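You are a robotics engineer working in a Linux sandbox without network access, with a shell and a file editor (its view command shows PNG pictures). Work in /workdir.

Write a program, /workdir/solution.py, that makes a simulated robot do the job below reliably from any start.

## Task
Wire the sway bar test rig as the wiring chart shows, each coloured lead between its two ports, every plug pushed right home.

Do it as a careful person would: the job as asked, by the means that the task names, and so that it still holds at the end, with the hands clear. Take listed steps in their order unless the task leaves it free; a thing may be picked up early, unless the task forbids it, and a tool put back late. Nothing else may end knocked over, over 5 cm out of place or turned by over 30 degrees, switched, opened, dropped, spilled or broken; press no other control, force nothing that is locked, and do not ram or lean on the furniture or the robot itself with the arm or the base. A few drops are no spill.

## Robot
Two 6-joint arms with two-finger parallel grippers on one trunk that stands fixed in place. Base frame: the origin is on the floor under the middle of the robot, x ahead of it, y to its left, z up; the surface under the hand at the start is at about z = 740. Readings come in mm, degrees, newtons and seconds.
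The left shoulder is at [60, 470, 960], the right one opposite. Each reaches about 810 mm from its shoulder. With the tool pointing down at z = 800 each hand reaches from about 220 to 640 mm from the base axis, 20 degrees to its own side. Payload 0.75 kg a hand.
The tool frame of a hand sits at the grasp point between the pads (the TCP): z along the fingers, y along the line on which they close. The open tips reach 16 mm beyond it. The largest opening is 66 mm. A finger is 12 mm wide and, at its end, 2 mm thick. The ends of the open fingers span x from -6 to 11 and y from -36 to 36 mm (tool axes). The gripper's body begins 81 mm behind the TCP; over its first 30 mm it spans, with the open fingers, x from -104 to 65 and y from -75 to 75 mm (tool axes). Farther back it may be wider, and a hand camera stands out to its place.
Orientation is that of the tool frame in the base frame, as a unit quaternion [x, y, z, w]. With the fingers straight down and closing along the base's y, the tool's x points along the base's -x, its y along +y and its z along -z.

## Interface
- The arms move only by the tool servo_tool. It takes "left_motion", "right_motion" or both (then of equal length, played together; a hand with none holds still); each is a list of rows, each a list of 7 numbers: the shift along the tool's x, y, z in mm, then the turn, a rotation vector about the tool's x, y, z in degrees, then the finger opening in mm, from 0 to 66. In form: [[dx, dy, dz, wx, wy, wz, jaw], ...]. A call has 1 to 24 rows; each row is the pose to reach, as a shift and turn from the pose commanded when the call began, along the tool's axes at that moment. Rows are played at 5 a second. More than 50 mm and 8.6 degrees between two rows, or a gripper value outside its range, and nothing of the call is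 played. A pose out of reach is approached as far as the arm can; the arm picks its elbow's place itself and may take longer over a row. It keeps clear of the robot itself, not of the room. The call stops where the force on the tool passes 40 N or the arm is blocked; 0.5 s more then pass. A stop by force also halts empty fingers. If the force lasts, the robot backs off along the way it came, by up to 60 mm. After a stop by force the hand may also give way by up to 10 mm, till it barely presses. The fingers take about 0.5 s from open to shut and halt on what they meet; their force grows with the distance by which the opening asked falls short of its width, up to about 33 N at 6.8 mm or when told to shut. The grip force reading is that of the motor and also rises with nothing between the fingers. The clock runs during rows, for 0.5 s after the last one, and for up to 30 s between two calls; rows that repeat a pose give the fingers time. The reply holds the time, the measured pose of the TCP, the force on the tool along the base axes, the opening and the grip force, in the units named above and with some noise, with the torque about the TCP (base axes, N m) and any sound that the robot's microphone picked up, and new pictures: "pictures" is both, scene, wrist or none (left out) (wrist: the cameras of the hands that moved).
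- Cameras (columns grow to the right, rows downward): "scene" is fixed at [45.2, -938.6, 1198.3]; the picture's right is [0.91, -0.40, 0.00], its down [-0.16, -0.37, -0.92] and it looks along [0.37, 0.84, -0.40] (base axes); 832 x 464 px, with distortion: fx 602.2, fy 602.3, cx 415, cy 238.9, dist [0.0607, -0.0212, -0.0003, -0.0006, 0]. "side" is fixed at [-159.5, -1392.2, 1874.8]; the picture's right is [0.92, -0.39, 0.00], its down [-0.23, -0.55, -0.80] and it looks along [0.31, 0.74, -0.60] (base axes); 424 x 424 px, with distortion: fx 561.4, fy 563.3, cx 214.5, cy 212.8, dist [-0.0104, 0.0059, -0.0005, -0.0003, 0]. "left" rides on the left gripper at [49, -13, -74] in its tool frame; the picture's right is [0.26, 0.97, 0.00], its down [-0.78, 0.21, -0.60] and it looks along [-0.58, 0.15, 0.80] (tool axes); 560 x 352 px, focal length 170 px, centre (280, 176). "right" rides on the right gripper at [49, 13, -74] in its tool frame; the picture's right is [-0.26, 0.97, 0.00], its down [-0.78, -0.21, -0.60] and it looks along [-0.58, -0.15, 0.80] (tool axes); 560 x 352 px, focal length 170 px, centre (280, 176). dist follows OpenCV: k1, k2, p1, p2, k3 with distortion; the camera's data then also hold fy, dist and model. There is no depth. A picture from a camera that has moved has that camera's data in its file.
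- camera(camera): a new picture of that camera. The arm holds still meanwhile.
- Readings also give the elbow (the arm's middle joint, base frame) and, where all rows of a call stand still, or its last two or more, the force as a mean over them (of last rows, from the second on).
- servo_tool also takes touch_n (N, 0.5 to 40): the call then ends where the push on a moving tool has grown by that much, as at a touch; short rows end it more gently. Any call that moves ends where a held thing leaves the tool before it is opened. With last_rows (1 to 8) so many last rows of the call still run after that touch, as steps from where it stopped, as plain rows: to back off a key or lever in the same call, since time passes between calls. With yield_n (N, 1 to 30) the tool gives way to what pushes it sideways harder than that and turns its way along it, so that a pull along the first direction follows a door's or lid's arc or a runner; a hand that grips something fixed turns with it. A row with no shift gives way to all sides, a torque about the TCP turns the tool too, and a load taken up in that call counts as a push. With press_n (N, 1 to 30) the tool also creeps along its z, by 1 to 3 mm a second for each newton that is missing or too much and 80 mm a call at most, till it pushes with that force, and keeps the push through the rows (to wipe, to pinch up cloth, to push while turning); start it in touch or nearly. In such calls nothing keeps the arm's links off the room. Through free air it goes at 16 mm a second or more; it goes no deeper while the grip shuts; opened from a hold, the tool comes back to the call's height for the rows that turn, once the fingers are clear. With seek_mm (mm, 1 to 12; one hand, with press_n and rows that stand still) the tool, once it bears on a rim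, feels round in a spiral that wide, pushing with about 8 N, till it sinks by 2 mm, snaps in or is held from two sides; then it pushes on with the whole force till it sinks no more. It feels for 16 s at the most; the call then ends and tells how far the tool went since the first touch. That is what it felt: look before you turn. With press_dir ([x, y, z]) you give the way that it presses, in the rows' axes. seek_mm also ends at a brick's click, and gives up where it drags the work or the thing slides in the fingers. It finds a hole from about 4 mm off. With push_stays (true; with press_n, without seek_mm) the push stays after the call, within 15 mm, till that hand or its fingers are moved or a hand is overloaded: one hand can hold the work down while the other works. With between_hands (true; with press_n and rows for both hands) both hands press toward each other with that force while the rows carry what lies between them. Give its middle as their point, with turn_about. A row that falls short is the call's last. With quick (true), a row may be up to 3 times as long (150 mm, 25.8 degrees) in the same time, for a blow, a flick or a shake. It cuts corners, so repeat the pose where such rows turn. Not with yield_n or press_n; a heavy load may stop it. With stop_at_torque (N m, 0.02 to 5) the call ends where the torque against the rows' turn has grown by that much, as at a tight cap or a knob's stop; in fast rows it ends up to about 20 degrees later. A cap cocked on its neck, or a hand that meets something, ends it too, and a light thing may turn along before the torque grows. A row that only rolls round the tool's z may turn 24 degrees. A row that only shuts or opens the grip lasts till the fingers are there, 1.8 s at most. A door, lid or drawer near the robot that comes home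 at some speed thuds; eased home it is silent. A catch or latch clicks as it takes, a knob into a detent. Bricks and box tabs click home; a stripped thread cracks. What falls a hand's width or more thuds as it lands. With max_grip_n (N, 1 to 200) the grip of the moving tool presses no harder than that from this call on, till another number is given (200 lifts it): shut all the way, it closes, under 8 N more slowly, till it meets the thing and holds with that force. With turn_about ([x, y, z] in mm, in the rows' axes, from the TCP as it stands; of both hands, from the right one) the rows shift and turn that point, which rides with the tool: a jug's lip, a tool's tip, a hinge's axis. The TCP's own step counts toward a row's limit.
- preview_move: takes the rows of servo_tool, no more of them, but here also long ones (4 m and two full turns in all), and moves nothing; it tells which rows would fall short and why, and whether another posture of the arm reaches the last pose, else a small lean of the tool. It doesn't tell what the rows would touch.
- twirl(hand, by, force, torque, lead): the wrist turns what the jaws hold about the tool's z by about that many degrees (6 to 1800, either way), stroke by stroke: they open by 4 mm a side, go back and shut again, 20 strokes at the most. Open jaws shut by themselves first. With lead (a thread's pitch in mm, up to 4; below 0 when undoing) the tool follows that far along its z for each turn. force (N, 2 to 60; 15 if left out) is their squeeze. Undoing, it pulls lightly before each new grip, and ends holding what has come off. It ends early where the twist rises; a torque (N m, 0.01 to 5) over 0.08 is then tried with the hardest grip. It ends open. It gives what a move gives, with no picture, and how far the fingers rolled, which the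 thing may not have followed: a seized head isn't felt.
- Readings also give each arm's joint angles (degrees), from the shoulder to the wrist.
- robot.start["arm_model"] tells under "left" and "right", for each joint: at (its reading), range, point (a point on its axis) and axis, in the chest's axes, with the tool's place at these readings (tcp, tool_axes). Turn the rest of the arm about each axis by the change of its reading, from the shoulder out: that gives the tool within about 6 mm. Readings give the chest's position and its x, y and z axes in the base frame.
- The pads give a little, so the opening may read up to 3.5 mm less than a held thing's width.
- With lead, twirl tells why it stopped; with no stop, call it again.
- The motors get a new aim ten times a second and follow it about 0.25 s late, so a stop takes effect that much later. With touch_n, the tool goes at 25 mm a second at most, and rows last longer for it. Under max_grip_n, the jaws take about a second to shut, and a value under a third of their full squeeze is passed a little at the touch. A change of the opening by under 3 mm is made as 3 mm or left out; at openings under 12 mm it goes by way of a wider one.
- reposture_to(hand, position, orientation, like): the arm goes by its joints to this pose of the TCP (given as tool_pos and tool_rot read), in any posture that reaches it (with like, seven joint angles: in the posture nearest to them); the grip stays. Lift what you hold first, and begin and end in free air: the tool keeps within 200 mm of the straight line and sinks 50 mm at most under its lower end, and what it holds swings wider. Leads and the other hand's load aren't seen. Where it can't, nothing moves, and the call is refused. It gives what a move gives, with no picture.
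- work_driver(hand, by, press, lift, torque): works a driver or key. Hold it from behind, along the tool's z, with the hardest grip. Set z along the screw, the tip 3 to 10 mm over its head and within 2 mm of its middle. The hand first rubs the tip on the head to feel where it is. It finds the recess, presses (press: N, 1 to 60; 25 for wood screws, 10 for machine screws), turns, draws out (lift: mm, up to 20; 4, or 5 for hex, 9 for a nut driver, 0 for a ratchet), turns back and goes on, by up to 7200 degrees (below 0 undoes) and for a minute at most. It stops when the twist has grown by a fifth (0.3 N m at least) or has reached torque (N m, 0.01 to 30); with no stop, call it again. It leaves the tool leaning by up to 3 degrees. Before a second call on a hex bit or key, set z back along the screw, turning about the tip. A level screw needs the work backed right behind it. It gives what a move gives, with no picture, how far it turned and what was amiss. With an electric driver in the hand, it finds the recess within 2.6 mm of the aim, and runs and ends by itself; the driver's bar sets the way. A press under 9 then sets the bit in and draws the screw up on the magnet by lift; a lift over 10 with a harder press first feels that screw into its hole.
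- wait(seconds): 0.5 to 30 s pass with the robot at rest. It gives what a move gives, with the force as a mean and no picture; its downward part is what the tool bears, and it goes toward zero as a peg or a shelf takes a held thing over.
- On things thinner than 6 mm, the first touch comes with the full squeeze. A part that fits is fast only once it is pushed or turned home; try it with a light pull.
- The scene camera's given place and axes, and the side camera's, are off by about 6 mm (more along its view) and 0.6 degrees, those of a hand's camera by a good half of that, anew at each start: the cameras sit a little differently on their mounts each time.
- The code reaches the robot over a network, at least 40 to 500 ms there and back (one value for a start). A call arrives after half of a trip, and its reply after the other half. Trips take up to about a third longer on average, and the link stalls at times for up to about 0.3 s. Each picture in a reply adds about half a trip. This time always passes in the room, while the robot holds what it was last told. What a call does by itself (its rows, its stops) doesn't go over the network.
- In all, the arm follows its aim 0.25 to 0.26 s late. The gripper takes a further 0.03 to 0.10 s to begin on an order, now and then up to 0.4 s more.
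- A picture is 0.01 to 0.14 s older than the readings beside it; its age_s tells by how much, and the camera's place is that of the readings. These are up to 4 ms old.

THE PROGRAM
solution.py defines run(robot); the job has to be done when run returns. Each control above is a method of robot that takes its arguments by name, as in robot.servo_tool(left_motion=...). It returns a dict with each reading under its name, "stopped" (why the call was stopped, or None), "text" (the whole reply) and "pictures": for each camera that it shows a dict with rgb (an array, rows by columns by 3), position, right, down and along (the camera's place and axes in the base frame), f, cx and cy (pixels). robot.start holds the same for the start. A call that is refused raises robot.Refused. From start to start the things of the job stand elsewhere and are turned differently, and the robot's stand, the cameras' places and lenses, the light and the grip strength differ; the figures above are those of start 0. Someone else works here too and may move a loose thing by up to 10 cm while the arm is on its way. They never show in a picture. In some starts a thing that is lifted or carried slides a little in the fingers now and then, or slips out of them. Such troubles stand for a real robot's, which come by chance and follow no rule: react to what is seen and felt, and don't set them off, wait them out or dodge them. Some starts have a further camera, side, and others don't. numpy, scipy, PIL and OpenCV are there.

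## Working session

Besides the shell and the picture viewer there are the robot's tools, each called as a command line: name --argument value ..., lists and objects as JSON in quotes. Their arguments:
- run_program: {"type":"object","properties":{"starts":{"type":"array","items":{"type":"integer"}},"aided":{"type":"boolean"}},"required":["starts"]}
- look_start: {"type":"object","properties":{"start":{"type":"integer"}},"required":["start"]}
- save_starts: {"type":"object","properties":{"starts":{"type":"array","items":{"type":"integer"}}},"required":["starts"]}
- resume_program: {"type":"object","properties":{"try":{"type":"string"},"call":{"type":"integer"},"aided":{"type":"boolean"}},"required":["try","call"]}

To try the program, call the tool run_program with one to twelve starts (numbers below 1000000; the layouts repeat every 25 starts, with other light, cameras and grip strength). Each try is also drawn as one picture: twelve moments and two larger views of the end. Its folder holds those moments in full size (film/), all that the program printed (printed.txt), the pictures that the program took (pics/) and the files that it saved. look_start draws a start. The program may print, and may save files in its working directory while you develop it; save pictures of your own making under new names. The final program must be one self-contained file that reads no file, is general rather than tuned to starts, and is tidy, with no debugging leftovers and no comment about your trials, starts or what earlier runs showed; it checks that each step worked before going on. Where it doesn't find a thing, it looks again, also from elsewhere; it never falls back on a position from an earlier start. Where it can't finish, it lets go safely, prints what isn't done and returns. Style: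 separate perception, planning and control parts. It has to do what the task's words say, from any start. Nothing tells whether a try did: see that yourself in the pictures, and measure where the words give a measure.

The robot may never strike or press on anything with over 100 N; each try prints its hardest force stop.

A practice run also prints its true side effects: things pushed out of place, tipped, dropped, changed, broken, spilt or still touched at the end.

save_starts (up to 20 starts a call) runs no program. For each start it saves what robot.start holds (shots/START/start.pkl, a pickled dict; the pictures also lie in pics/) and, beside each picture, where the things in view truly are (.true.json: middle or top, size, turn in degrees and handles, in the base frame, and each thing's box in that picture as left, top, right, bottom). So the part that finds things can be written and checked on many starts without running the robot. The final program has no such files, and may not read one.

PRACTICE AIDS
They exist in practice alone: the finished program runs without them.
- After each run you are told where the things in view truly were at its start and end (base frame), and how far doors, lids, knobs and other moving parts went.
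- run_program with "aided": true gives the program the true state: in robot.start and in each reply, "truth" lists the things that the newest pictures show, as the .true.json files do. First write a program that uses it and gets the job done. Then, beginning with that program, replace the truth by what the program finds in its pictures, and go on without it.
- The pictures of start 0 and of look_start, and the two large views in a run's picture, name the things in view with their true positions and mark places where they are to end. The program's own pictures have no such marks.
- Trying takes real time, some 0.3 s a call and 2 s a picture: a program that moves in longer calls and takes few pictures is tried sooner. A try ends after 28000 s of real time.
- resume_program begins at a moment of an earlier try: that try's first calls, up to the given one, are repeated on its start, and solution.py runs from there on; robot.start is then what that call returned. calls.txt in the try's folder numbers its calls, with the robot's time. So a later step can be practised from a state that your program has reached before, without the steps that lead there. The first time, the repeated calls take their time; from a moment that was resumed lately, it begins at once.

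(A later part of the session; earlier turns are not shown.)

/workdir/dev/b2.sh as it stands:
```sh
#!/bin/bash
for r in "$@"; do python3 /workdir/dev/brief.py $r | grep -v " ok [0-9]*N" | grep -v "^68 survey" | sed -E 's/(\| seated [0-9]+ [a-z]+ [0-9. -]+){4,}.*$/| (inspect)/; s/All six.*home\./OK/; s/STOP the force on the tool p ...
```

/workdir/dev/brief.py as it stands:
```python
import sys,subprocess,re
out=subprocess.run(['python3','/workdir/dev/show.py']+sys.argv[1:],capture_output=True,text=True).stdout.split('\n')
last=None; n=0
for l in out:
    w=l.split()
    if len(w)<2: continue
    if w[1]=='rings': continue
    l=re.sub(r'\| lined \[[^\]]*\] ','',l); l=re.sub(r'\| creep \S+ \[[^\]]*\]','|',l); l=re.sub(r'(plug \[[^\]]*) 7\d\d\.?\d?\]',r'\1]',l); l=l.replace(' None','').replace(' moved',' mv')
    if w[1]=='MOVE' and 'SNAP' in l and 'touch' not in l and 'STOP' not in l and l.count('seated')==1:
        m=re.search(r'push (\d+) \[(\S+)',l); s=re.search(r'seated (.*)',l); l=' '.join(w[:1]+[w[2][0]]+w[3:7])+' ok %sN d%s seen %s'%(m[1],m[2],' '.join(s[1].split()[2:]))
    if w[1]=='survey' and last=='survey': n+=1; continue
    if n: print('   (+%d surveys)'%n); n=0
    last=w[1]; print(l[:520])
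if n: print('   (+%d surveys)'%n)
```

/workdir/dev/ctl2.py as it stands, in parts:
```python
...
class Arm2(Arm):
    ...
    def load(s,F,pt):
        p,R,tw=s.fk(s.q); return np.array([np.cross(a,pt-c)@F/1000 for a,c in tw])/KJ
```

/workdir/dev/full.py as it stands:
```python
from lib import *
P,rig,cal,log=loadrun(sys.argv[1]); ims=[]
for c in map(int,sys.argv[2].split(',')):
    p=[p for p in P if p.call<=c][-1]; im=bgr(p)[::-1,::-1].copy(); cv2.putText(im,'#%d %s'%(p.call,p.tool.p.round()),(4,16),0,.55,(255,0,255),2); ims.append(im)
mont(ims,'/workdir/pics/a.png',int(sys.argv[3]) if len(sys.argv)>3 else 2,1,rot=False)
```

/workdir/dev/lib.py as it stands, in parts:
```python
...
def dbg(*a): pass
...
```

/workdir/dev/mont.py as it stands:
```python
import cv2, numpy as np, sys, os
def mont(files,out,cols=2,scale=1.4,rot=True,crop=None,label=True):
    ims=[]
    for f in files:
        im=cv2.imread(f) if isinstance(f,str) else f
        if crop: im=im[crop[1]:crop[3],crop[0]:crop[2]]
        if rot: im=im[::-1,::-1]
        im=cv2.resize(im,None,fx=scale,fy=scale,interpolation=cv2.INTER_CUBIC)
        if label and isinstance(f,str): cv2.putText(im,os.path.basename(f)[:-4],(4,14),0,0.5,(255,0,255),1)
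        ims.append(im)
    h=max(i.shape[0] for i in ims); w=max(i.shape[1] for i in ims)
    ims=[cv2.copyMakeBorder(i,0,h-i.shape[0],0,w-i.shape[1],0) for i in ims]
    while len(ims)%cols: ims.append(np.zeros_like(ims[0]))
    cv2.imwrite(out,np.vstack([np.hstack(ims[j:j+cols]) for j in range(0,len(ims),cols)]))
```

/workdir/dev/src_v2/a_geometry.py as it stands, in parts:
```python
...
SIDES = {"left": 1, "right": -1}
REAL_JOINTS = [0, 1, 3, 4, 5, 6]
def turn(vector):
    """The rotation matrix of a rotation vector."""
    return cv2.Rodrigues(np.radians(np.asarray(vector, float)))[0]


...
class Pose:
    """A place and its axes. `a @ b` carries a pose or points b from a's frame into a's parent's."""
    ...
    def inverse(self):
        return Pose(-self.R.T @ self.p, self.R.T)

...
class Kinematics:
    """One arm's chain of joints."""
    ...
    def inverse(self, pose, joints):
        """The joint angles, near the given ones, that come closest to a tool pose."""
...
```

View /workdir/pics/a.png

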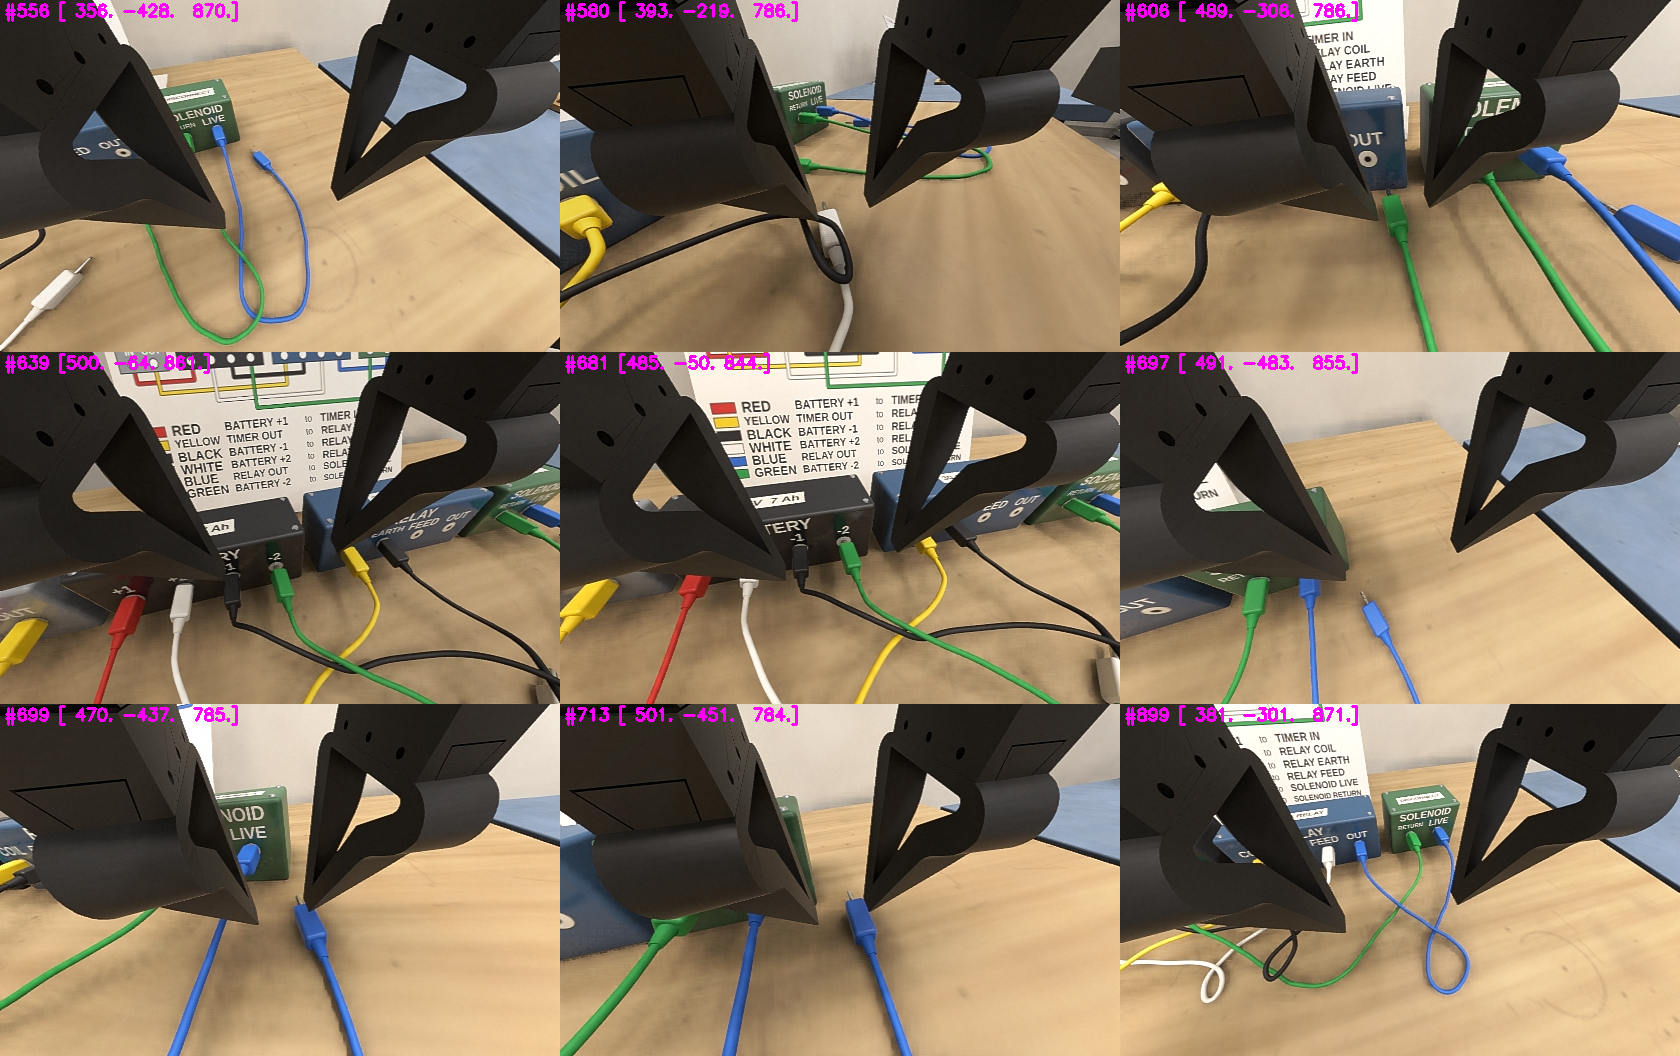

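```bash
cd /workdir/dev; ./b2.sh 021_start61 | cut -c1-260; ./b2.sh 021_start56 | cut -c1-260
```

```text
== 021_start61 OK calls 998 clock 2070.6 real 3331 setbacks 16 
339 MOVE left red [512. 24.2] LAYOUT left 3.63 | plug [512.5 24.6] 35.68 mv [0.6 0.] 0.97 grip [-1. 3.4] 26 0.59 LOOSE | down 2.96 | gap 12.80 | spot [322.7 144.2 746.7] 25.00
362 MOVE right white [443.6 -113.6] 3 1.56
364 SETBACK the white plug does not show from close by
369 MOVE right white [443.2 -113.4] 3 3.26 | plug [443.2 -113.4] -44.76 mv [0. 0.] 0.73 grip [-1. 5.4] 20 1.66 | down -0.09 | gap 12.80 | STOP the force on the tool changed by as much
377 SNAG [488.5 -17.3 797.] 20
384 SETBACK the arm was stopped on its way
384 PRESS 2 TF 13 | down -3.28 | gap 12.80 10:14.5 12:15.4 14:16. | push 14 [19.3 -0.3 -3.] | seated 2 red 14.08 0.89 197.30
401 PRESS 4 TF None | down 1.18 | gap 12.80 10:11. 12:11.4 14:12.2 | push 14 [12.7 -0.3 -0.6] | seated 4 black 14.71 0.73 71.78
418 PRESS 5 TF 14 | down -1.97 | gap 12.80 10:14.9 12:15.6 14:16. | push 14 [17.1 -0.4 -1.2] | seated 5 green 15.45 0.91 160.03
455 survey [(red [340 126] 87 0.94) (yellow [511 166] 11 0.92) (white [456 -135] -47 0.67)]
458 MOVE right white [457.1 -136.5] 3 1.22 | plug [457.1 -137.] -45.94 mv [0.3 -0.3] 0.81 grip [-4. 1.4] 26 0.07 | down 0.55 | gap 13.10 | 5:-1.3 8:2.6 | push 10 [4. -0.5 -2.7] | touch 0 3 | STOP
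477 SETBACK the arm was stopped on its way | STOP the force on the tool changed by as much
479 SNAG [505.4 21.7 785.9] 23 | STOP the force on the tool changed by as much
486 PRESS 2 TF 14 | down -1.69 | gap 12.80 10:15. 12:15.8 14:16.5 | push 14 [20.8 -0.3 -3.3] | seated 2 red 14.33 0.90 194.03
503 PRESS 4 TF None | down -1.81 | gap 12.80 10:11.8 12:12.5 14:13.5 | push 14 [15.2 0.5 -1.7] | seated 4 black 16.27 0.75 48.45
520 PRESS 5 TF 15 | down 1.57 | gap 13.10 10:14.6 12:15.1 14:16. | push 14 [17.5 0.7 -1.] | seated 5 green 15.49 0.91 173.90
538 MOVE right white [532.9 40.5] LAYOUT right 5.38
542 SETBACK the white plug does not show from close by
547 MOVE right white [532.9 40.5] LAYOUT right 5.92 | plug [532.9 40.5] 3.62 mv [0. 0.] 0.86 grip [-22. 4.2] 15 2.64 LOOSE | down 14.70
555 SETBACK the fingers came down on something
560 MOVE right white [532.9 40.5] LAYOUT right 6.45 | plug [532.9 40.5] 3.62 mv [0. 0.] 0.84 grip [-22. 4.2] 15 2.64 LOOSE | STOP the held thing left the tool; the commanded pose
565 SETBACK the arm was stopped on its way
571 MOVE left yellow [510.8 166.3] LAYOUT left 6.44 | plug [505.5 165.] 38.24 mv [-5.5 -0.2] 0.64 grip [-33. 1.4] 15 3.05 LOOSE | down 1.14 | gap 0.00
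580 SETBACK the yellow plug was not gripped well
585 MOVE left yellow [513.3 169.] LAYOUT left 6.96 | plug [512.1 169.3] 14.77 mv [-1.1 0.6] 0.89 grip [-33. 4.2] 15 2.97 LOOSE | down 1.44 | gap 2.60 | spot [392.7 224. 746.7] 25.00
608 MOVE right red [325.8 94.] LAYOUT left 2.80 | plug [325.6 94.8] 109.88 mv [0.8 -0.] 0.94 grip [-1. 1.4] 20 0.28 | down 3.12 | gap 12.80 | spot [332.7 -25. 746.7] -25.00
660 MOVE left yellow [389.7 243.9] LAYOUT right 3.57 | plug [390.1 244.3] 67.63 mv [0.5 -0.2] 0.94 grip [-4. 1.4] 26 0.00 | down 1.47 | gap 12.80 | spot [392.7 -50. 746.7] -45.00
682 MOVE right yellow [387.4 -43.5] 6 1.32 | plug [386.6 -42.9] -73.61 mv [-0.8 -0.5] 0.82 grip [-4. 1.4] 26 0.00 | down 2.36 | gap 12.80 | 5:-0.2 | push 8 [-0.3 -0.2 -7.9] | touch 0 3 | 5:6.4 8:10.5 10:11.8 12:14.9 | push 14 [16. -0.1 -2.1] SNAP | seated 6 ye
730 MOVE right white [528.4 54.4] LAYOUT right 7.32 | plug [528.4 54.4] 5.55 mv [0. 0.] 0.83 grip [-33. 4.7] 15 2.97 LOOSE | down 5.99 | gap 0.00
739 SETBACK the white plug was not gripped well
744 MOVE right white [528.4 54.4] LAYOUT right 7.52 | plug [528.4 54.4] 5.55 mv [0. 0.] 0.81 grip [-22. 4.7] 15 2.64 LOOSE | STOP
749 SETBACK the arm was stopped on its way
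754 MOVE right white [528.4 54.4] LAYOUT right 8.38 | plug [528.4 54.4] 5.55 mv [0. 0.] 0.79 grip [-33. 4.7] 15 2.97 LOOSE | STOP
759 SETBACK the arm was stopped on its way
764 MOVE left white [533.5 28.7] LAYOUT left 7.91 | plug [533.5 28.7] 5.52 mv [0. 0.] 0.67 grip [-33. 2.2] 15 3.05 LOOSE | STOP
772 SETBACK the arm met something
783 MOVE left white [541.4 31.] LAYOUT left 8.16 | plug [540.8 33.5] 6.36 mv [-0.4 2.5] 0.55 grip [-22. 2.2] 20 2.67 LOOSE | down 1.11 | gap 8.60 | spot [382.7 101. 746.7] 45.00
803 MOVE left white [423.7 92.8] 3 0.89 | plug [424.1 93.7] 55.87 mv [1. 0.2] 0.76 grip [-4. 1.4] 26 0.07 | down 1.39 | gap 18.20 | 5:3.1 8:6.9 10:10.2 12:13.9 14:15.3 14:18.9 16:20.8 18:23.1 | push -6 [21.8 1.3 -5.8] | seated 3 white 10.15 0.78 112.88
843 PRESS 3 FF None | down 14.07
848 SETBACK the fingers came down on something
851 PRESS 3 FF None | down 13.56
856 SETBACK the fingers came down on something
859 PRESS 3 FF None | down 10.79
864 SETBACK the fingers came down on something
867 PRESS 3 FF None | down -3.46 | gap 16.60 10:13.8 12:15.3 14:17.4 14:22.4 -6:21.8 -9:20.7 | push -12 [-20.7 -34. -6.6]
883 SETBACK the plug would not go home | spot [412.7 66.1 746.7] 45.00
897 MOVE left white [394.1 35.] 3 0.83 | plug [394.8 37.3] 69.39 mv [2.4 0.1] 0.87 grip [-4. 0.3] 26 0.00 | down 1.38 | gap 13.40 | 5:4.3 8:6.4 10:10.6 12:19.3 14:21.3 14:21.5 16:21.6 18:21.7 20:22. | push -6 [1.4 -13.1 -10.9]
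926 SETBACK the pin was not in the socket | spot [402.7 87.6 746.7] 45.00
940 MOVE left white [417.1 57.3] 3 0.45 | plug [417.6 57.6] 45.87 mv [0.5 -0.1] 0.86 grip [-4. 1.4] 26 0.00 | down 1.43 | gap 13.10 | 5:6.3 8:10.8 10:12.5 12:13.5 14:14.6 14:16.5 16:20.3 | push 18 [21. -1.5 -2.5] SNAP | (inspect)
== 021_start56 OK calls 767 clock 1517.4 real 2270 setbacks 5 
257 MOVE right green [490.5 -284.6] 5 4.02 | plug [489.5 -285.2] 12.79 mv [-1. -0.4] 0.95 grip [-4. 1.4] 26 0.00 | down 0.73 | gap 12.80 | 5:-0.7 | push 8 [-0.6 -1.9 -8.4] | touch 0 3 | 5:4.5 8:9.1 10:11. 12:11.5 14:13. 14:15.1 16:18.4 | push 18 [19.2 1. -4.3]
377 MOVE left yellow [452. 211.4] LAYOUT left 0.06 | plug [450.3 211.4] -23.12 mv [-1.6 -0.7] 0.94 grip [-4. 1.4] 26 0.00 | down -0.18 | gap 12.80 | spot [373.7 301.4 747.4] 45.00
397 MOVE left red [457.9 44.4] 0 0.34 | plug [457.3 44.] 43.07 mv [-0.7 0.2] 0.93 grip [5. 1.4] 20 0.66 | down 0.68 | gap 12.90 | 5:4.5 8:9.8 10:11.6 | push 12 [13.4 0.2 -0.6] | seated 0 red 13.17 0.94 289.94
426 PRESS 0 FF 13 | down 2.60 | gap 12.80 10:14.4 12:16.2 | push 14 [17.7 0.5 -0.5] SNAP | seated 0 red 15.46 0.93 254.09
447 MOVE left yellow [376.4 305.4] LAYOUT right 2.56 | plug [375.1 304.1] 57.32 mv [-1.8 0.3] 0.95 grip [-4. 1.4] 26 0.00 | down 0.31 | gap 12.80 | spot [353.7 5. 747.4] -45.00
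487 survey [(white [444 147] -127 0.74) (yellow [350 24] -90 0.74)]
531 MOVE left white [457.9 156.8] 3 4.02
533 SETBACK the white plug does not show from close by
538 MOVE left white [457.8 155.6] LAYOUT left 8.51 | plug [454. 153.1] 65.72 mv [-3.6 2.8] 0.72 grip [-1. 5.4] 26 4.22 | down 1.34 | gap 12.90 | spot [383.7 175.6 747.4] 45.00 | STOP the force on the tool changed by as much
548 SNAG [408.9 165.3 813.] 20
555 SETBACK the arm was stopped on its way
557 MOVE left white [443.2 133.8] 3 0.50 | plug [442. 133.8] 62.94 mv [-0.5 1.2] 0.91 grip [-7. 5.4] 26 1.06 | down -1.23 | gap 12.90 | STOP the force on the tool changed by as much
565 SNAG [503.4 102.1 794.6] 23
572 SETBACK the arm was stopped on its way
572 PRESS 0 TF 15 | down 2.02 | gap 12.90 10:14.3 12:14.8 14:15.3 | push 14 [16.6 0.6 -0.2] | seated 0 red 19.66 0.87 178.24
588 PRESS 1 TF 14 | down 1.13 | gap 12.90 10:16.4 12:17.1 14:17.6 | push 14 [19.1 0.7 -0.7] | seated 1 yellow 13.30 0.91 284.28
604 PRESS 2 TF 13 | down 3.29 | gap 12.90 10:14. 12:15. 14:15.4 | push 14 [16.3 0.4 -0.4] | seated 2 red 13.32 0.88 187.77
622 MOVE left white [450.9 122.2] 3 2.44
624 SETBACK the white plug does not show from close by
629 MOVE left white [450.7 121.8] 3 4.10 | plug [444.3 113.6] -116.08 mv [-10.1 2.6] 0.67 grip [-7. 0.3] 26 2.89 | down 4.31 | gap 2.20
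638 SETBACK the plug is not held so that it can go in
665 survey [(white [448 161] 78 0.82)]
668 MOVE left white [448.1 159.6] 3 3.86 | plug [446.8 157.9] 75.63 mv [-1.9 0.9] 0.93 grip [-10. 1.4] 26 1.32 | down 2.76 | gap 12.90 | 5:8.6 10:14.1 12:16. 14:17.2 14:20.2 16:22.9 | push 18 [23.4 0.4 -1.5] SNAP | (inspect)
722 PRESS 2 TF 7 | down 1.62 | gap 12.90 10:8.7 12:9.2 14:10.2 | push 14 [11.1 0.5 -0.7] | (inspect)
```

```bash
cd /workdir/dev; for s in 61 56; do grep -E "survey|MOVE" ../runs/021_start$s/dbg.txt | head -13 | sed -E 's/\.0//g; s/ None//' | cut -c1-480; done; python3 full.py 021_start61 70,240,300,339,362,364,458,487,538 3
```

```text
68 survey [('red', [505, 79], 2, 0.95), ('red', [508, 23], 3, 0.93), ('yellow', [431, 130], -2, 0.89), ('green', [440, -283], -2, 0.89), ('green', [439, -339], -2, 0.88), ('white', [421, 18], -12, 0.86), ('blue', [507, -403], 22, 0.86), ('yellow', [431, 74], -1, 0.84), ('black', [448, -145], -37, 0.84), ('blue', [531, -455], 23, 0.83), ('white', [409, -38], -14, 0.83), ('black', [416, -191], -36, 0.83)]
71 MOVE right blue [ 507.7 -404.1] 11 0.30
101 MOVE right green [ 439.7 -339.6] 10 0.49
131 MOVE right black [ 448.8 -145.6] 7 1.20
160 MOVE left yellow [431.7  74.3] 1 2.88
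188 MOVE left red [507.1  78.5] 2 1.42
219 MOVE right green [ 440.6 -283.5] 5 44
249 MOVE right blue [ 531.1 -454.8] 9 1.34
279 MOVE right black [ 464.7 -241.3] 4 5.74
307 MOVE right white [420.4  18.1] 8 1.14
339 MOVE left red [512.   24.2] LAYOUT left 3.63
362 MOVE right white [ 443.6 -113.6] 3 1.56
369 MOVE right white [ 443.2 -113.4] 3 3.26
68 survey [('red', [453, 98], 4, 0.96), ('black', [454, -147], 17, 0.91), ('yellow', [429, 160], -22, 0.9), ('red', [452, 42], 0, 0.9), ('green', [491, -285], 15, 0.88), ('green', [507, -338], 14, 0.87), ('white', [424, 1], -12, 0.87), ('black', [471, -200], 13, 0.84), ('blue', [428, -411], 32, 0.82), ('white', [433, -51], -9, 0.82), ('blue', [460, -456], 34, 0.81), ('yellow', [452, 212], -23, 0.8)]
70 MOVE left yellow [429.3 159.7] 1 0.50
99 MOVE right green [ 506.7 -338.4] 10 0.36
131 MOVE right blue [ 428.6 -410.1] 11 0.45
161 MOVE left red [452.6  97.2] 2 1.19
194 MOVE right black [ 472.  -201.8] 7 2.18
224 MOVE right white [432.4 -49.7] 8 2.10
257 MOVE right green [ 490.5 -284.6] 5 42
307 MOVE right blue [ 478.9 -470.4] 9 06
336 MOVE right black [ 456.8 -148.3] 4 5.97
377 MOVE left yellow [452.  211.4] LAYOUT left 06
397 MOVE left red [457.9  44.4] 0 0.34
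447 MOVE left yellow [376.4 305.4] LAYOUT right 2.56
```

View /workdir/pics/a.png

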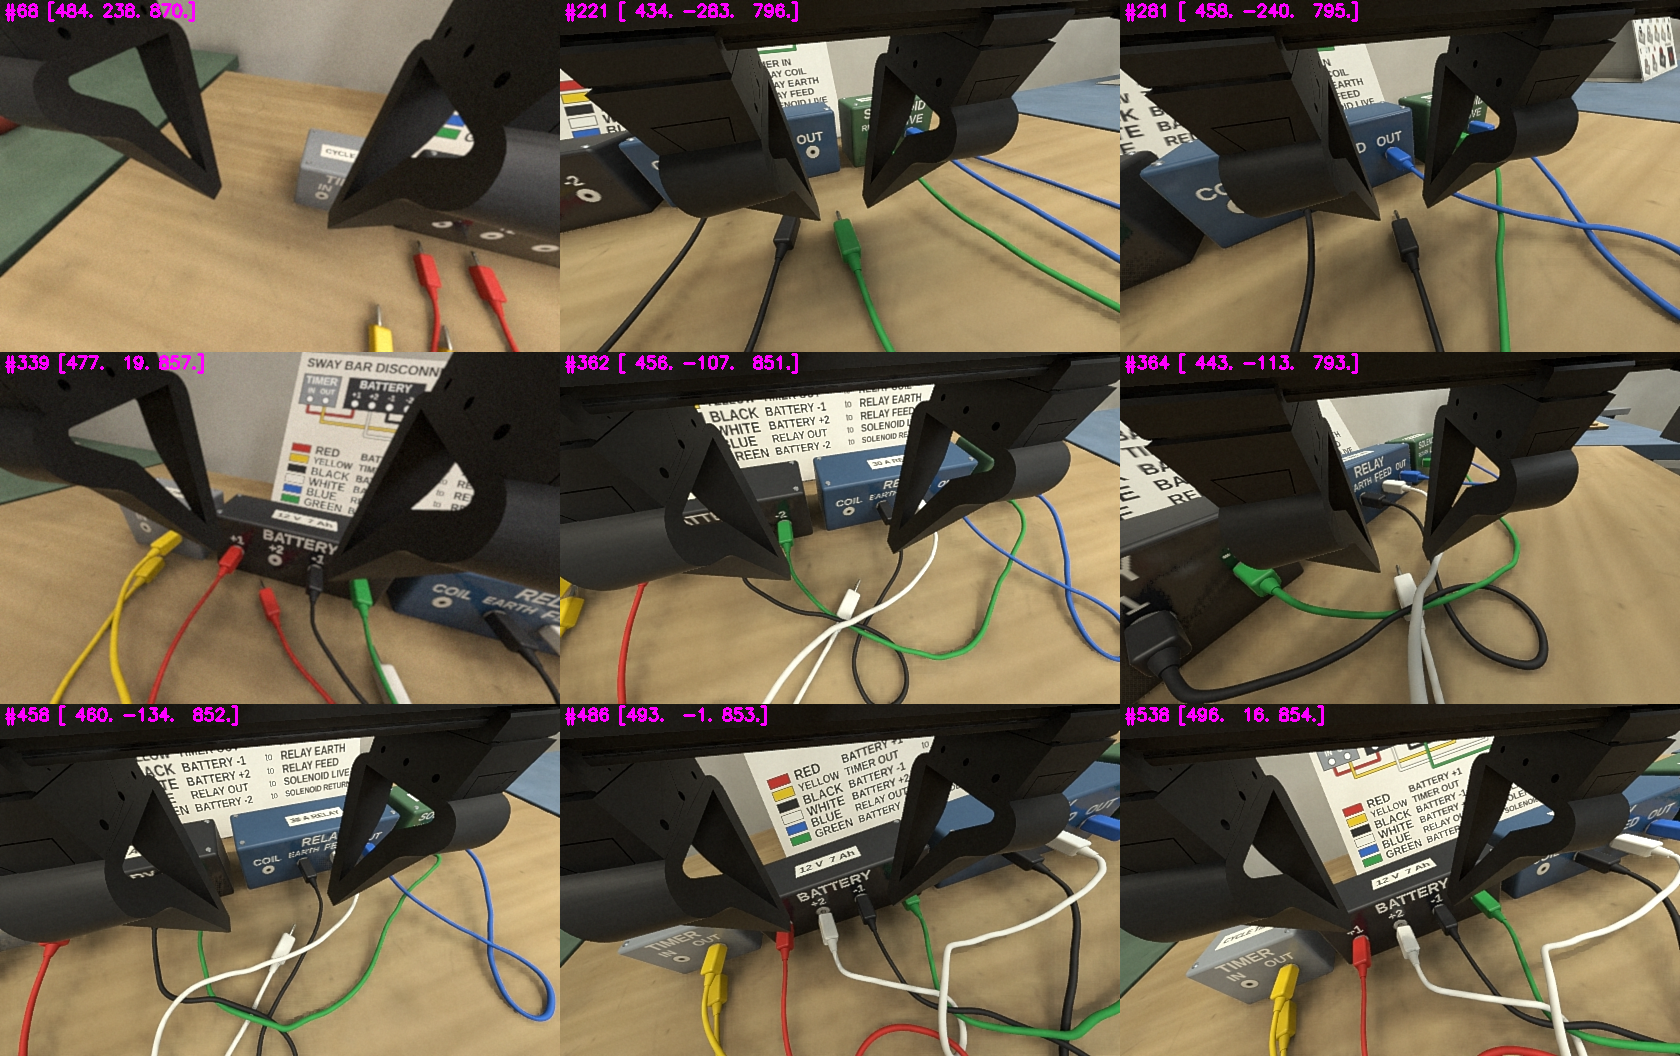

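```bash
cd /workdir/dev; cat > st5.py <<'E'
from lib import *
import re
D=np.array([[-0.15, -1.1, -0.45, -0.2, -0.3, -0.2], [0.15, 0.35, 0.45, 0.2, 0.1, 0.2]])
for run in sys.argv[1:]:
  for d in sorted(glob.glob('/workdir/runs/'+run)):
    log=pickle.load(open(d+'/log.pkl','rb')); st=log[0][2]; ev={int(l.split()[0]):l.split()[1] for l in open(d+'/dbg.txt') if l[0].isdigit() and l.split()[1] in('down','lined')}
    kin={s:Kinematics(st['arm_model'][s],Pose(st['chest position'])) for s in SIDES}
    rd=lambda r,s:Pose(r[s+'_tool_pos'],Rotation.from_quat(r[s+'_tool_rot']).as_matrix())
    cmd={s:rd(st,s) for s in SIDES}; prev={}; out={'down':[],'lined':[]}
    for i,(name,kw,r) in enumerate(log[1:],1):
        s=kw.get('hand') or ('left' if 'left_motion' in kw else 'right')
        if name!='servo_tool' or r['stopped']: cmd[s]=rd(r,s); continue
        row=kw[s+'_motion'][-1]; cmd[s]=cmd[s]@Pose(row[:3],turn(row[3:6]))
        if i in ev or i+1 in ev:
            q=kin[s].inverse(rd(r,s),np.array(r[s+'_joint angles'])[REAL_JOINTS]); lag=kin[s].inverse(cmd[s],q)-q
            if i in ev: out[ev[i]].append(np.maximum(lag-D[1],0)+np.minimum(lag-D[0],0))
    print(d[-11:],*['%s %s'%(k,abs(np.array(v)).max(0).round(1)) for k,v in out.items()],' lined p75',np.percentile(abs(np.array(out['lined'])),75,axis=0).round(1))
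E
python3 st5.py '021_*'; python3 - <<'E'
import glob,re,numpy as np
R=[]
for d in sorted(glob.glob('/workdir/runs/01[78]*/dbg.txt')+glob.glob('/workdir/runs/021*/dbg.txt')):
    cur=None
    for l in open(d):
        w=l.split()
        if len(w)<2: continue
        if w[1] in('touch','PRESS','MOVE'):
            cur=dict(run=d.split('/')[-2],call=w[0],first=w[2:4]==['0','0'],l=[],deep=0); R.append(cur)
        m=re.search(r'\[(.*?)\]',l)
        if cur and w[1]=='lined': v=np.array(m.group(1).split(),float); cur['l'].append(np.linalg.norm(v-[-6,0,0]))
        if cur and w[1]=='push' and 'SNAP' in l: cur['deep']=1
for r in R:
    if r['l'] and max(r['l'])>4: print(r['run'],r['call'],np.round(r['l'],1),'SNAP' if r['deep'] else '-')
E
```

```text
021_start33 down [0.2 0.3 0.5 1.1 0.8 0.8] lined [0.3 0.3 0.3 0.7 0.8 0.3]  lined p75 [0.1 0.  0.  0.3 0.1 0.1]
021_start35 down [0.5 0.4 1.  1.7 0.7 1.2] lined [0.4 0.3 0.2 1.9 0.5 1.6]  lined p75 [0.1 0.1 0.1 0.4 0.3 0.3]
021_start50 down [0.2 0.3 0.4 1.9 0.7 1.7] lined [0.3 0.2 0.6 1.1 0.9 0.7]  lined p75 [0.1 0.1 0.  0.4 0.4 0.3]
021_start52 down [0.1 0.2 0.5 1.9 0.6 1.7] lined [0.2 0.1 0.  2.  0.7 1.5]  lined p75 [0.1 0.  0.  0.6 0.3 0.2]
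021_start53 down [0.4 0.3 0.9 1.9 1.  1.1] lined [0.2 0.2 0.4 1.1 1.  1.2]  lined p75 [0.1 0.  0.  0.5 0.1 0.4]
021_start54 down [0.2 0.3 0.7 1.9 0.5 1.5] lined [0.2 0.2 0.5 1.2 0.4 0.5]  lined p75 [0.1 0.  0.  0.3 0.1 0.2]
021_start55 down [0.4 0.6 0.4 1.9 0.4 1.1] lined [0.3 0.4 0.5 1.1 0.4 0.7]  lined p75 [0.1 0.  0.  0.4 0.2 0.3]
021_start56 down [2.  1.  2.6 1.8 1.9 2.3] lined [1.1 0.4 0.6 0.9 0.8 0.6]  lined p75 [0.2 0.1 0.1 0.5 0.4 0.3]
021_start57 down [3.6 2.  1.3 4.  1.2 3.3] lined [6.4 0.8 0.8 1.8 1.5 1.8]  lined p75 [4.  0.2 0.  0.6 0.5 0.3]
021_start59 down [0.2 0.7 0.3 1.  0.6 0.9] lined [0.2 0.5 0.9 0.8 0.6 0.4]  lined p75 [0.1 0.1 0.1 0.4 0.2 0.1]
021_start61 down [0.9 2.2 1.1 1.8 1.8 1.5] lined [0.9 0.6 0.6 1.3 0.7 1.8]  lined p75 [0.1 0.4 0.3 0.3 0.2 0.3]
021_start76 down [1.  0.3 1.  1.6 1.1 1.2] lined [0.5 0.4 0.3 1.2 0.6 0.9]  lined p75 [0.2 0.  0.  0.6 0.2 0.3]
017_start31 338 [4.2 1.9 2. ] SNAP
017_start31 478 [7.2 3.6 3.4] -
017_start31 569 [4.9 1.2] -
017_start36 506 [5.5 1.6 0.9] -
018_start31 335 [4.3 3.2 1.9] SNAP
018_start51 212 [6.3 2.4 0.7] SNAP
018_start51 288 [5.7 0.9] -
018_start51 397 [10.3  5.3  3.8] -
018_start51 415 [5.  1.9 1.3] SNAP
018_start51 540 [15.6 12.2  9.5] -
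018_start51 615 [5. 1.] -
021_start55 325 [4.1 1.1] -
021_start56 265 [6.1 2.1 0.6] -
021_start56 344 [3.3 5.9 1.5] SNAP
021_start57 494 [23.5 21.7 21.1] -
021_start57 511 [12.  10.6  6. ] -
021_start57 529 [5.3 4.2 4. ] -
021_start57 613 [15.3 17.  14.9] -
021_start57 719 [16.5  6.3 12.3] SNAP
021_start57 752 [18.7 17.5 17.1] SNAP
021_start59 405 [7.2 1.3 0.8] -
021_start61 811 [7.  5.7 3.8] -
021_start76 406 [8.  2.1 1.2] SNAP
```

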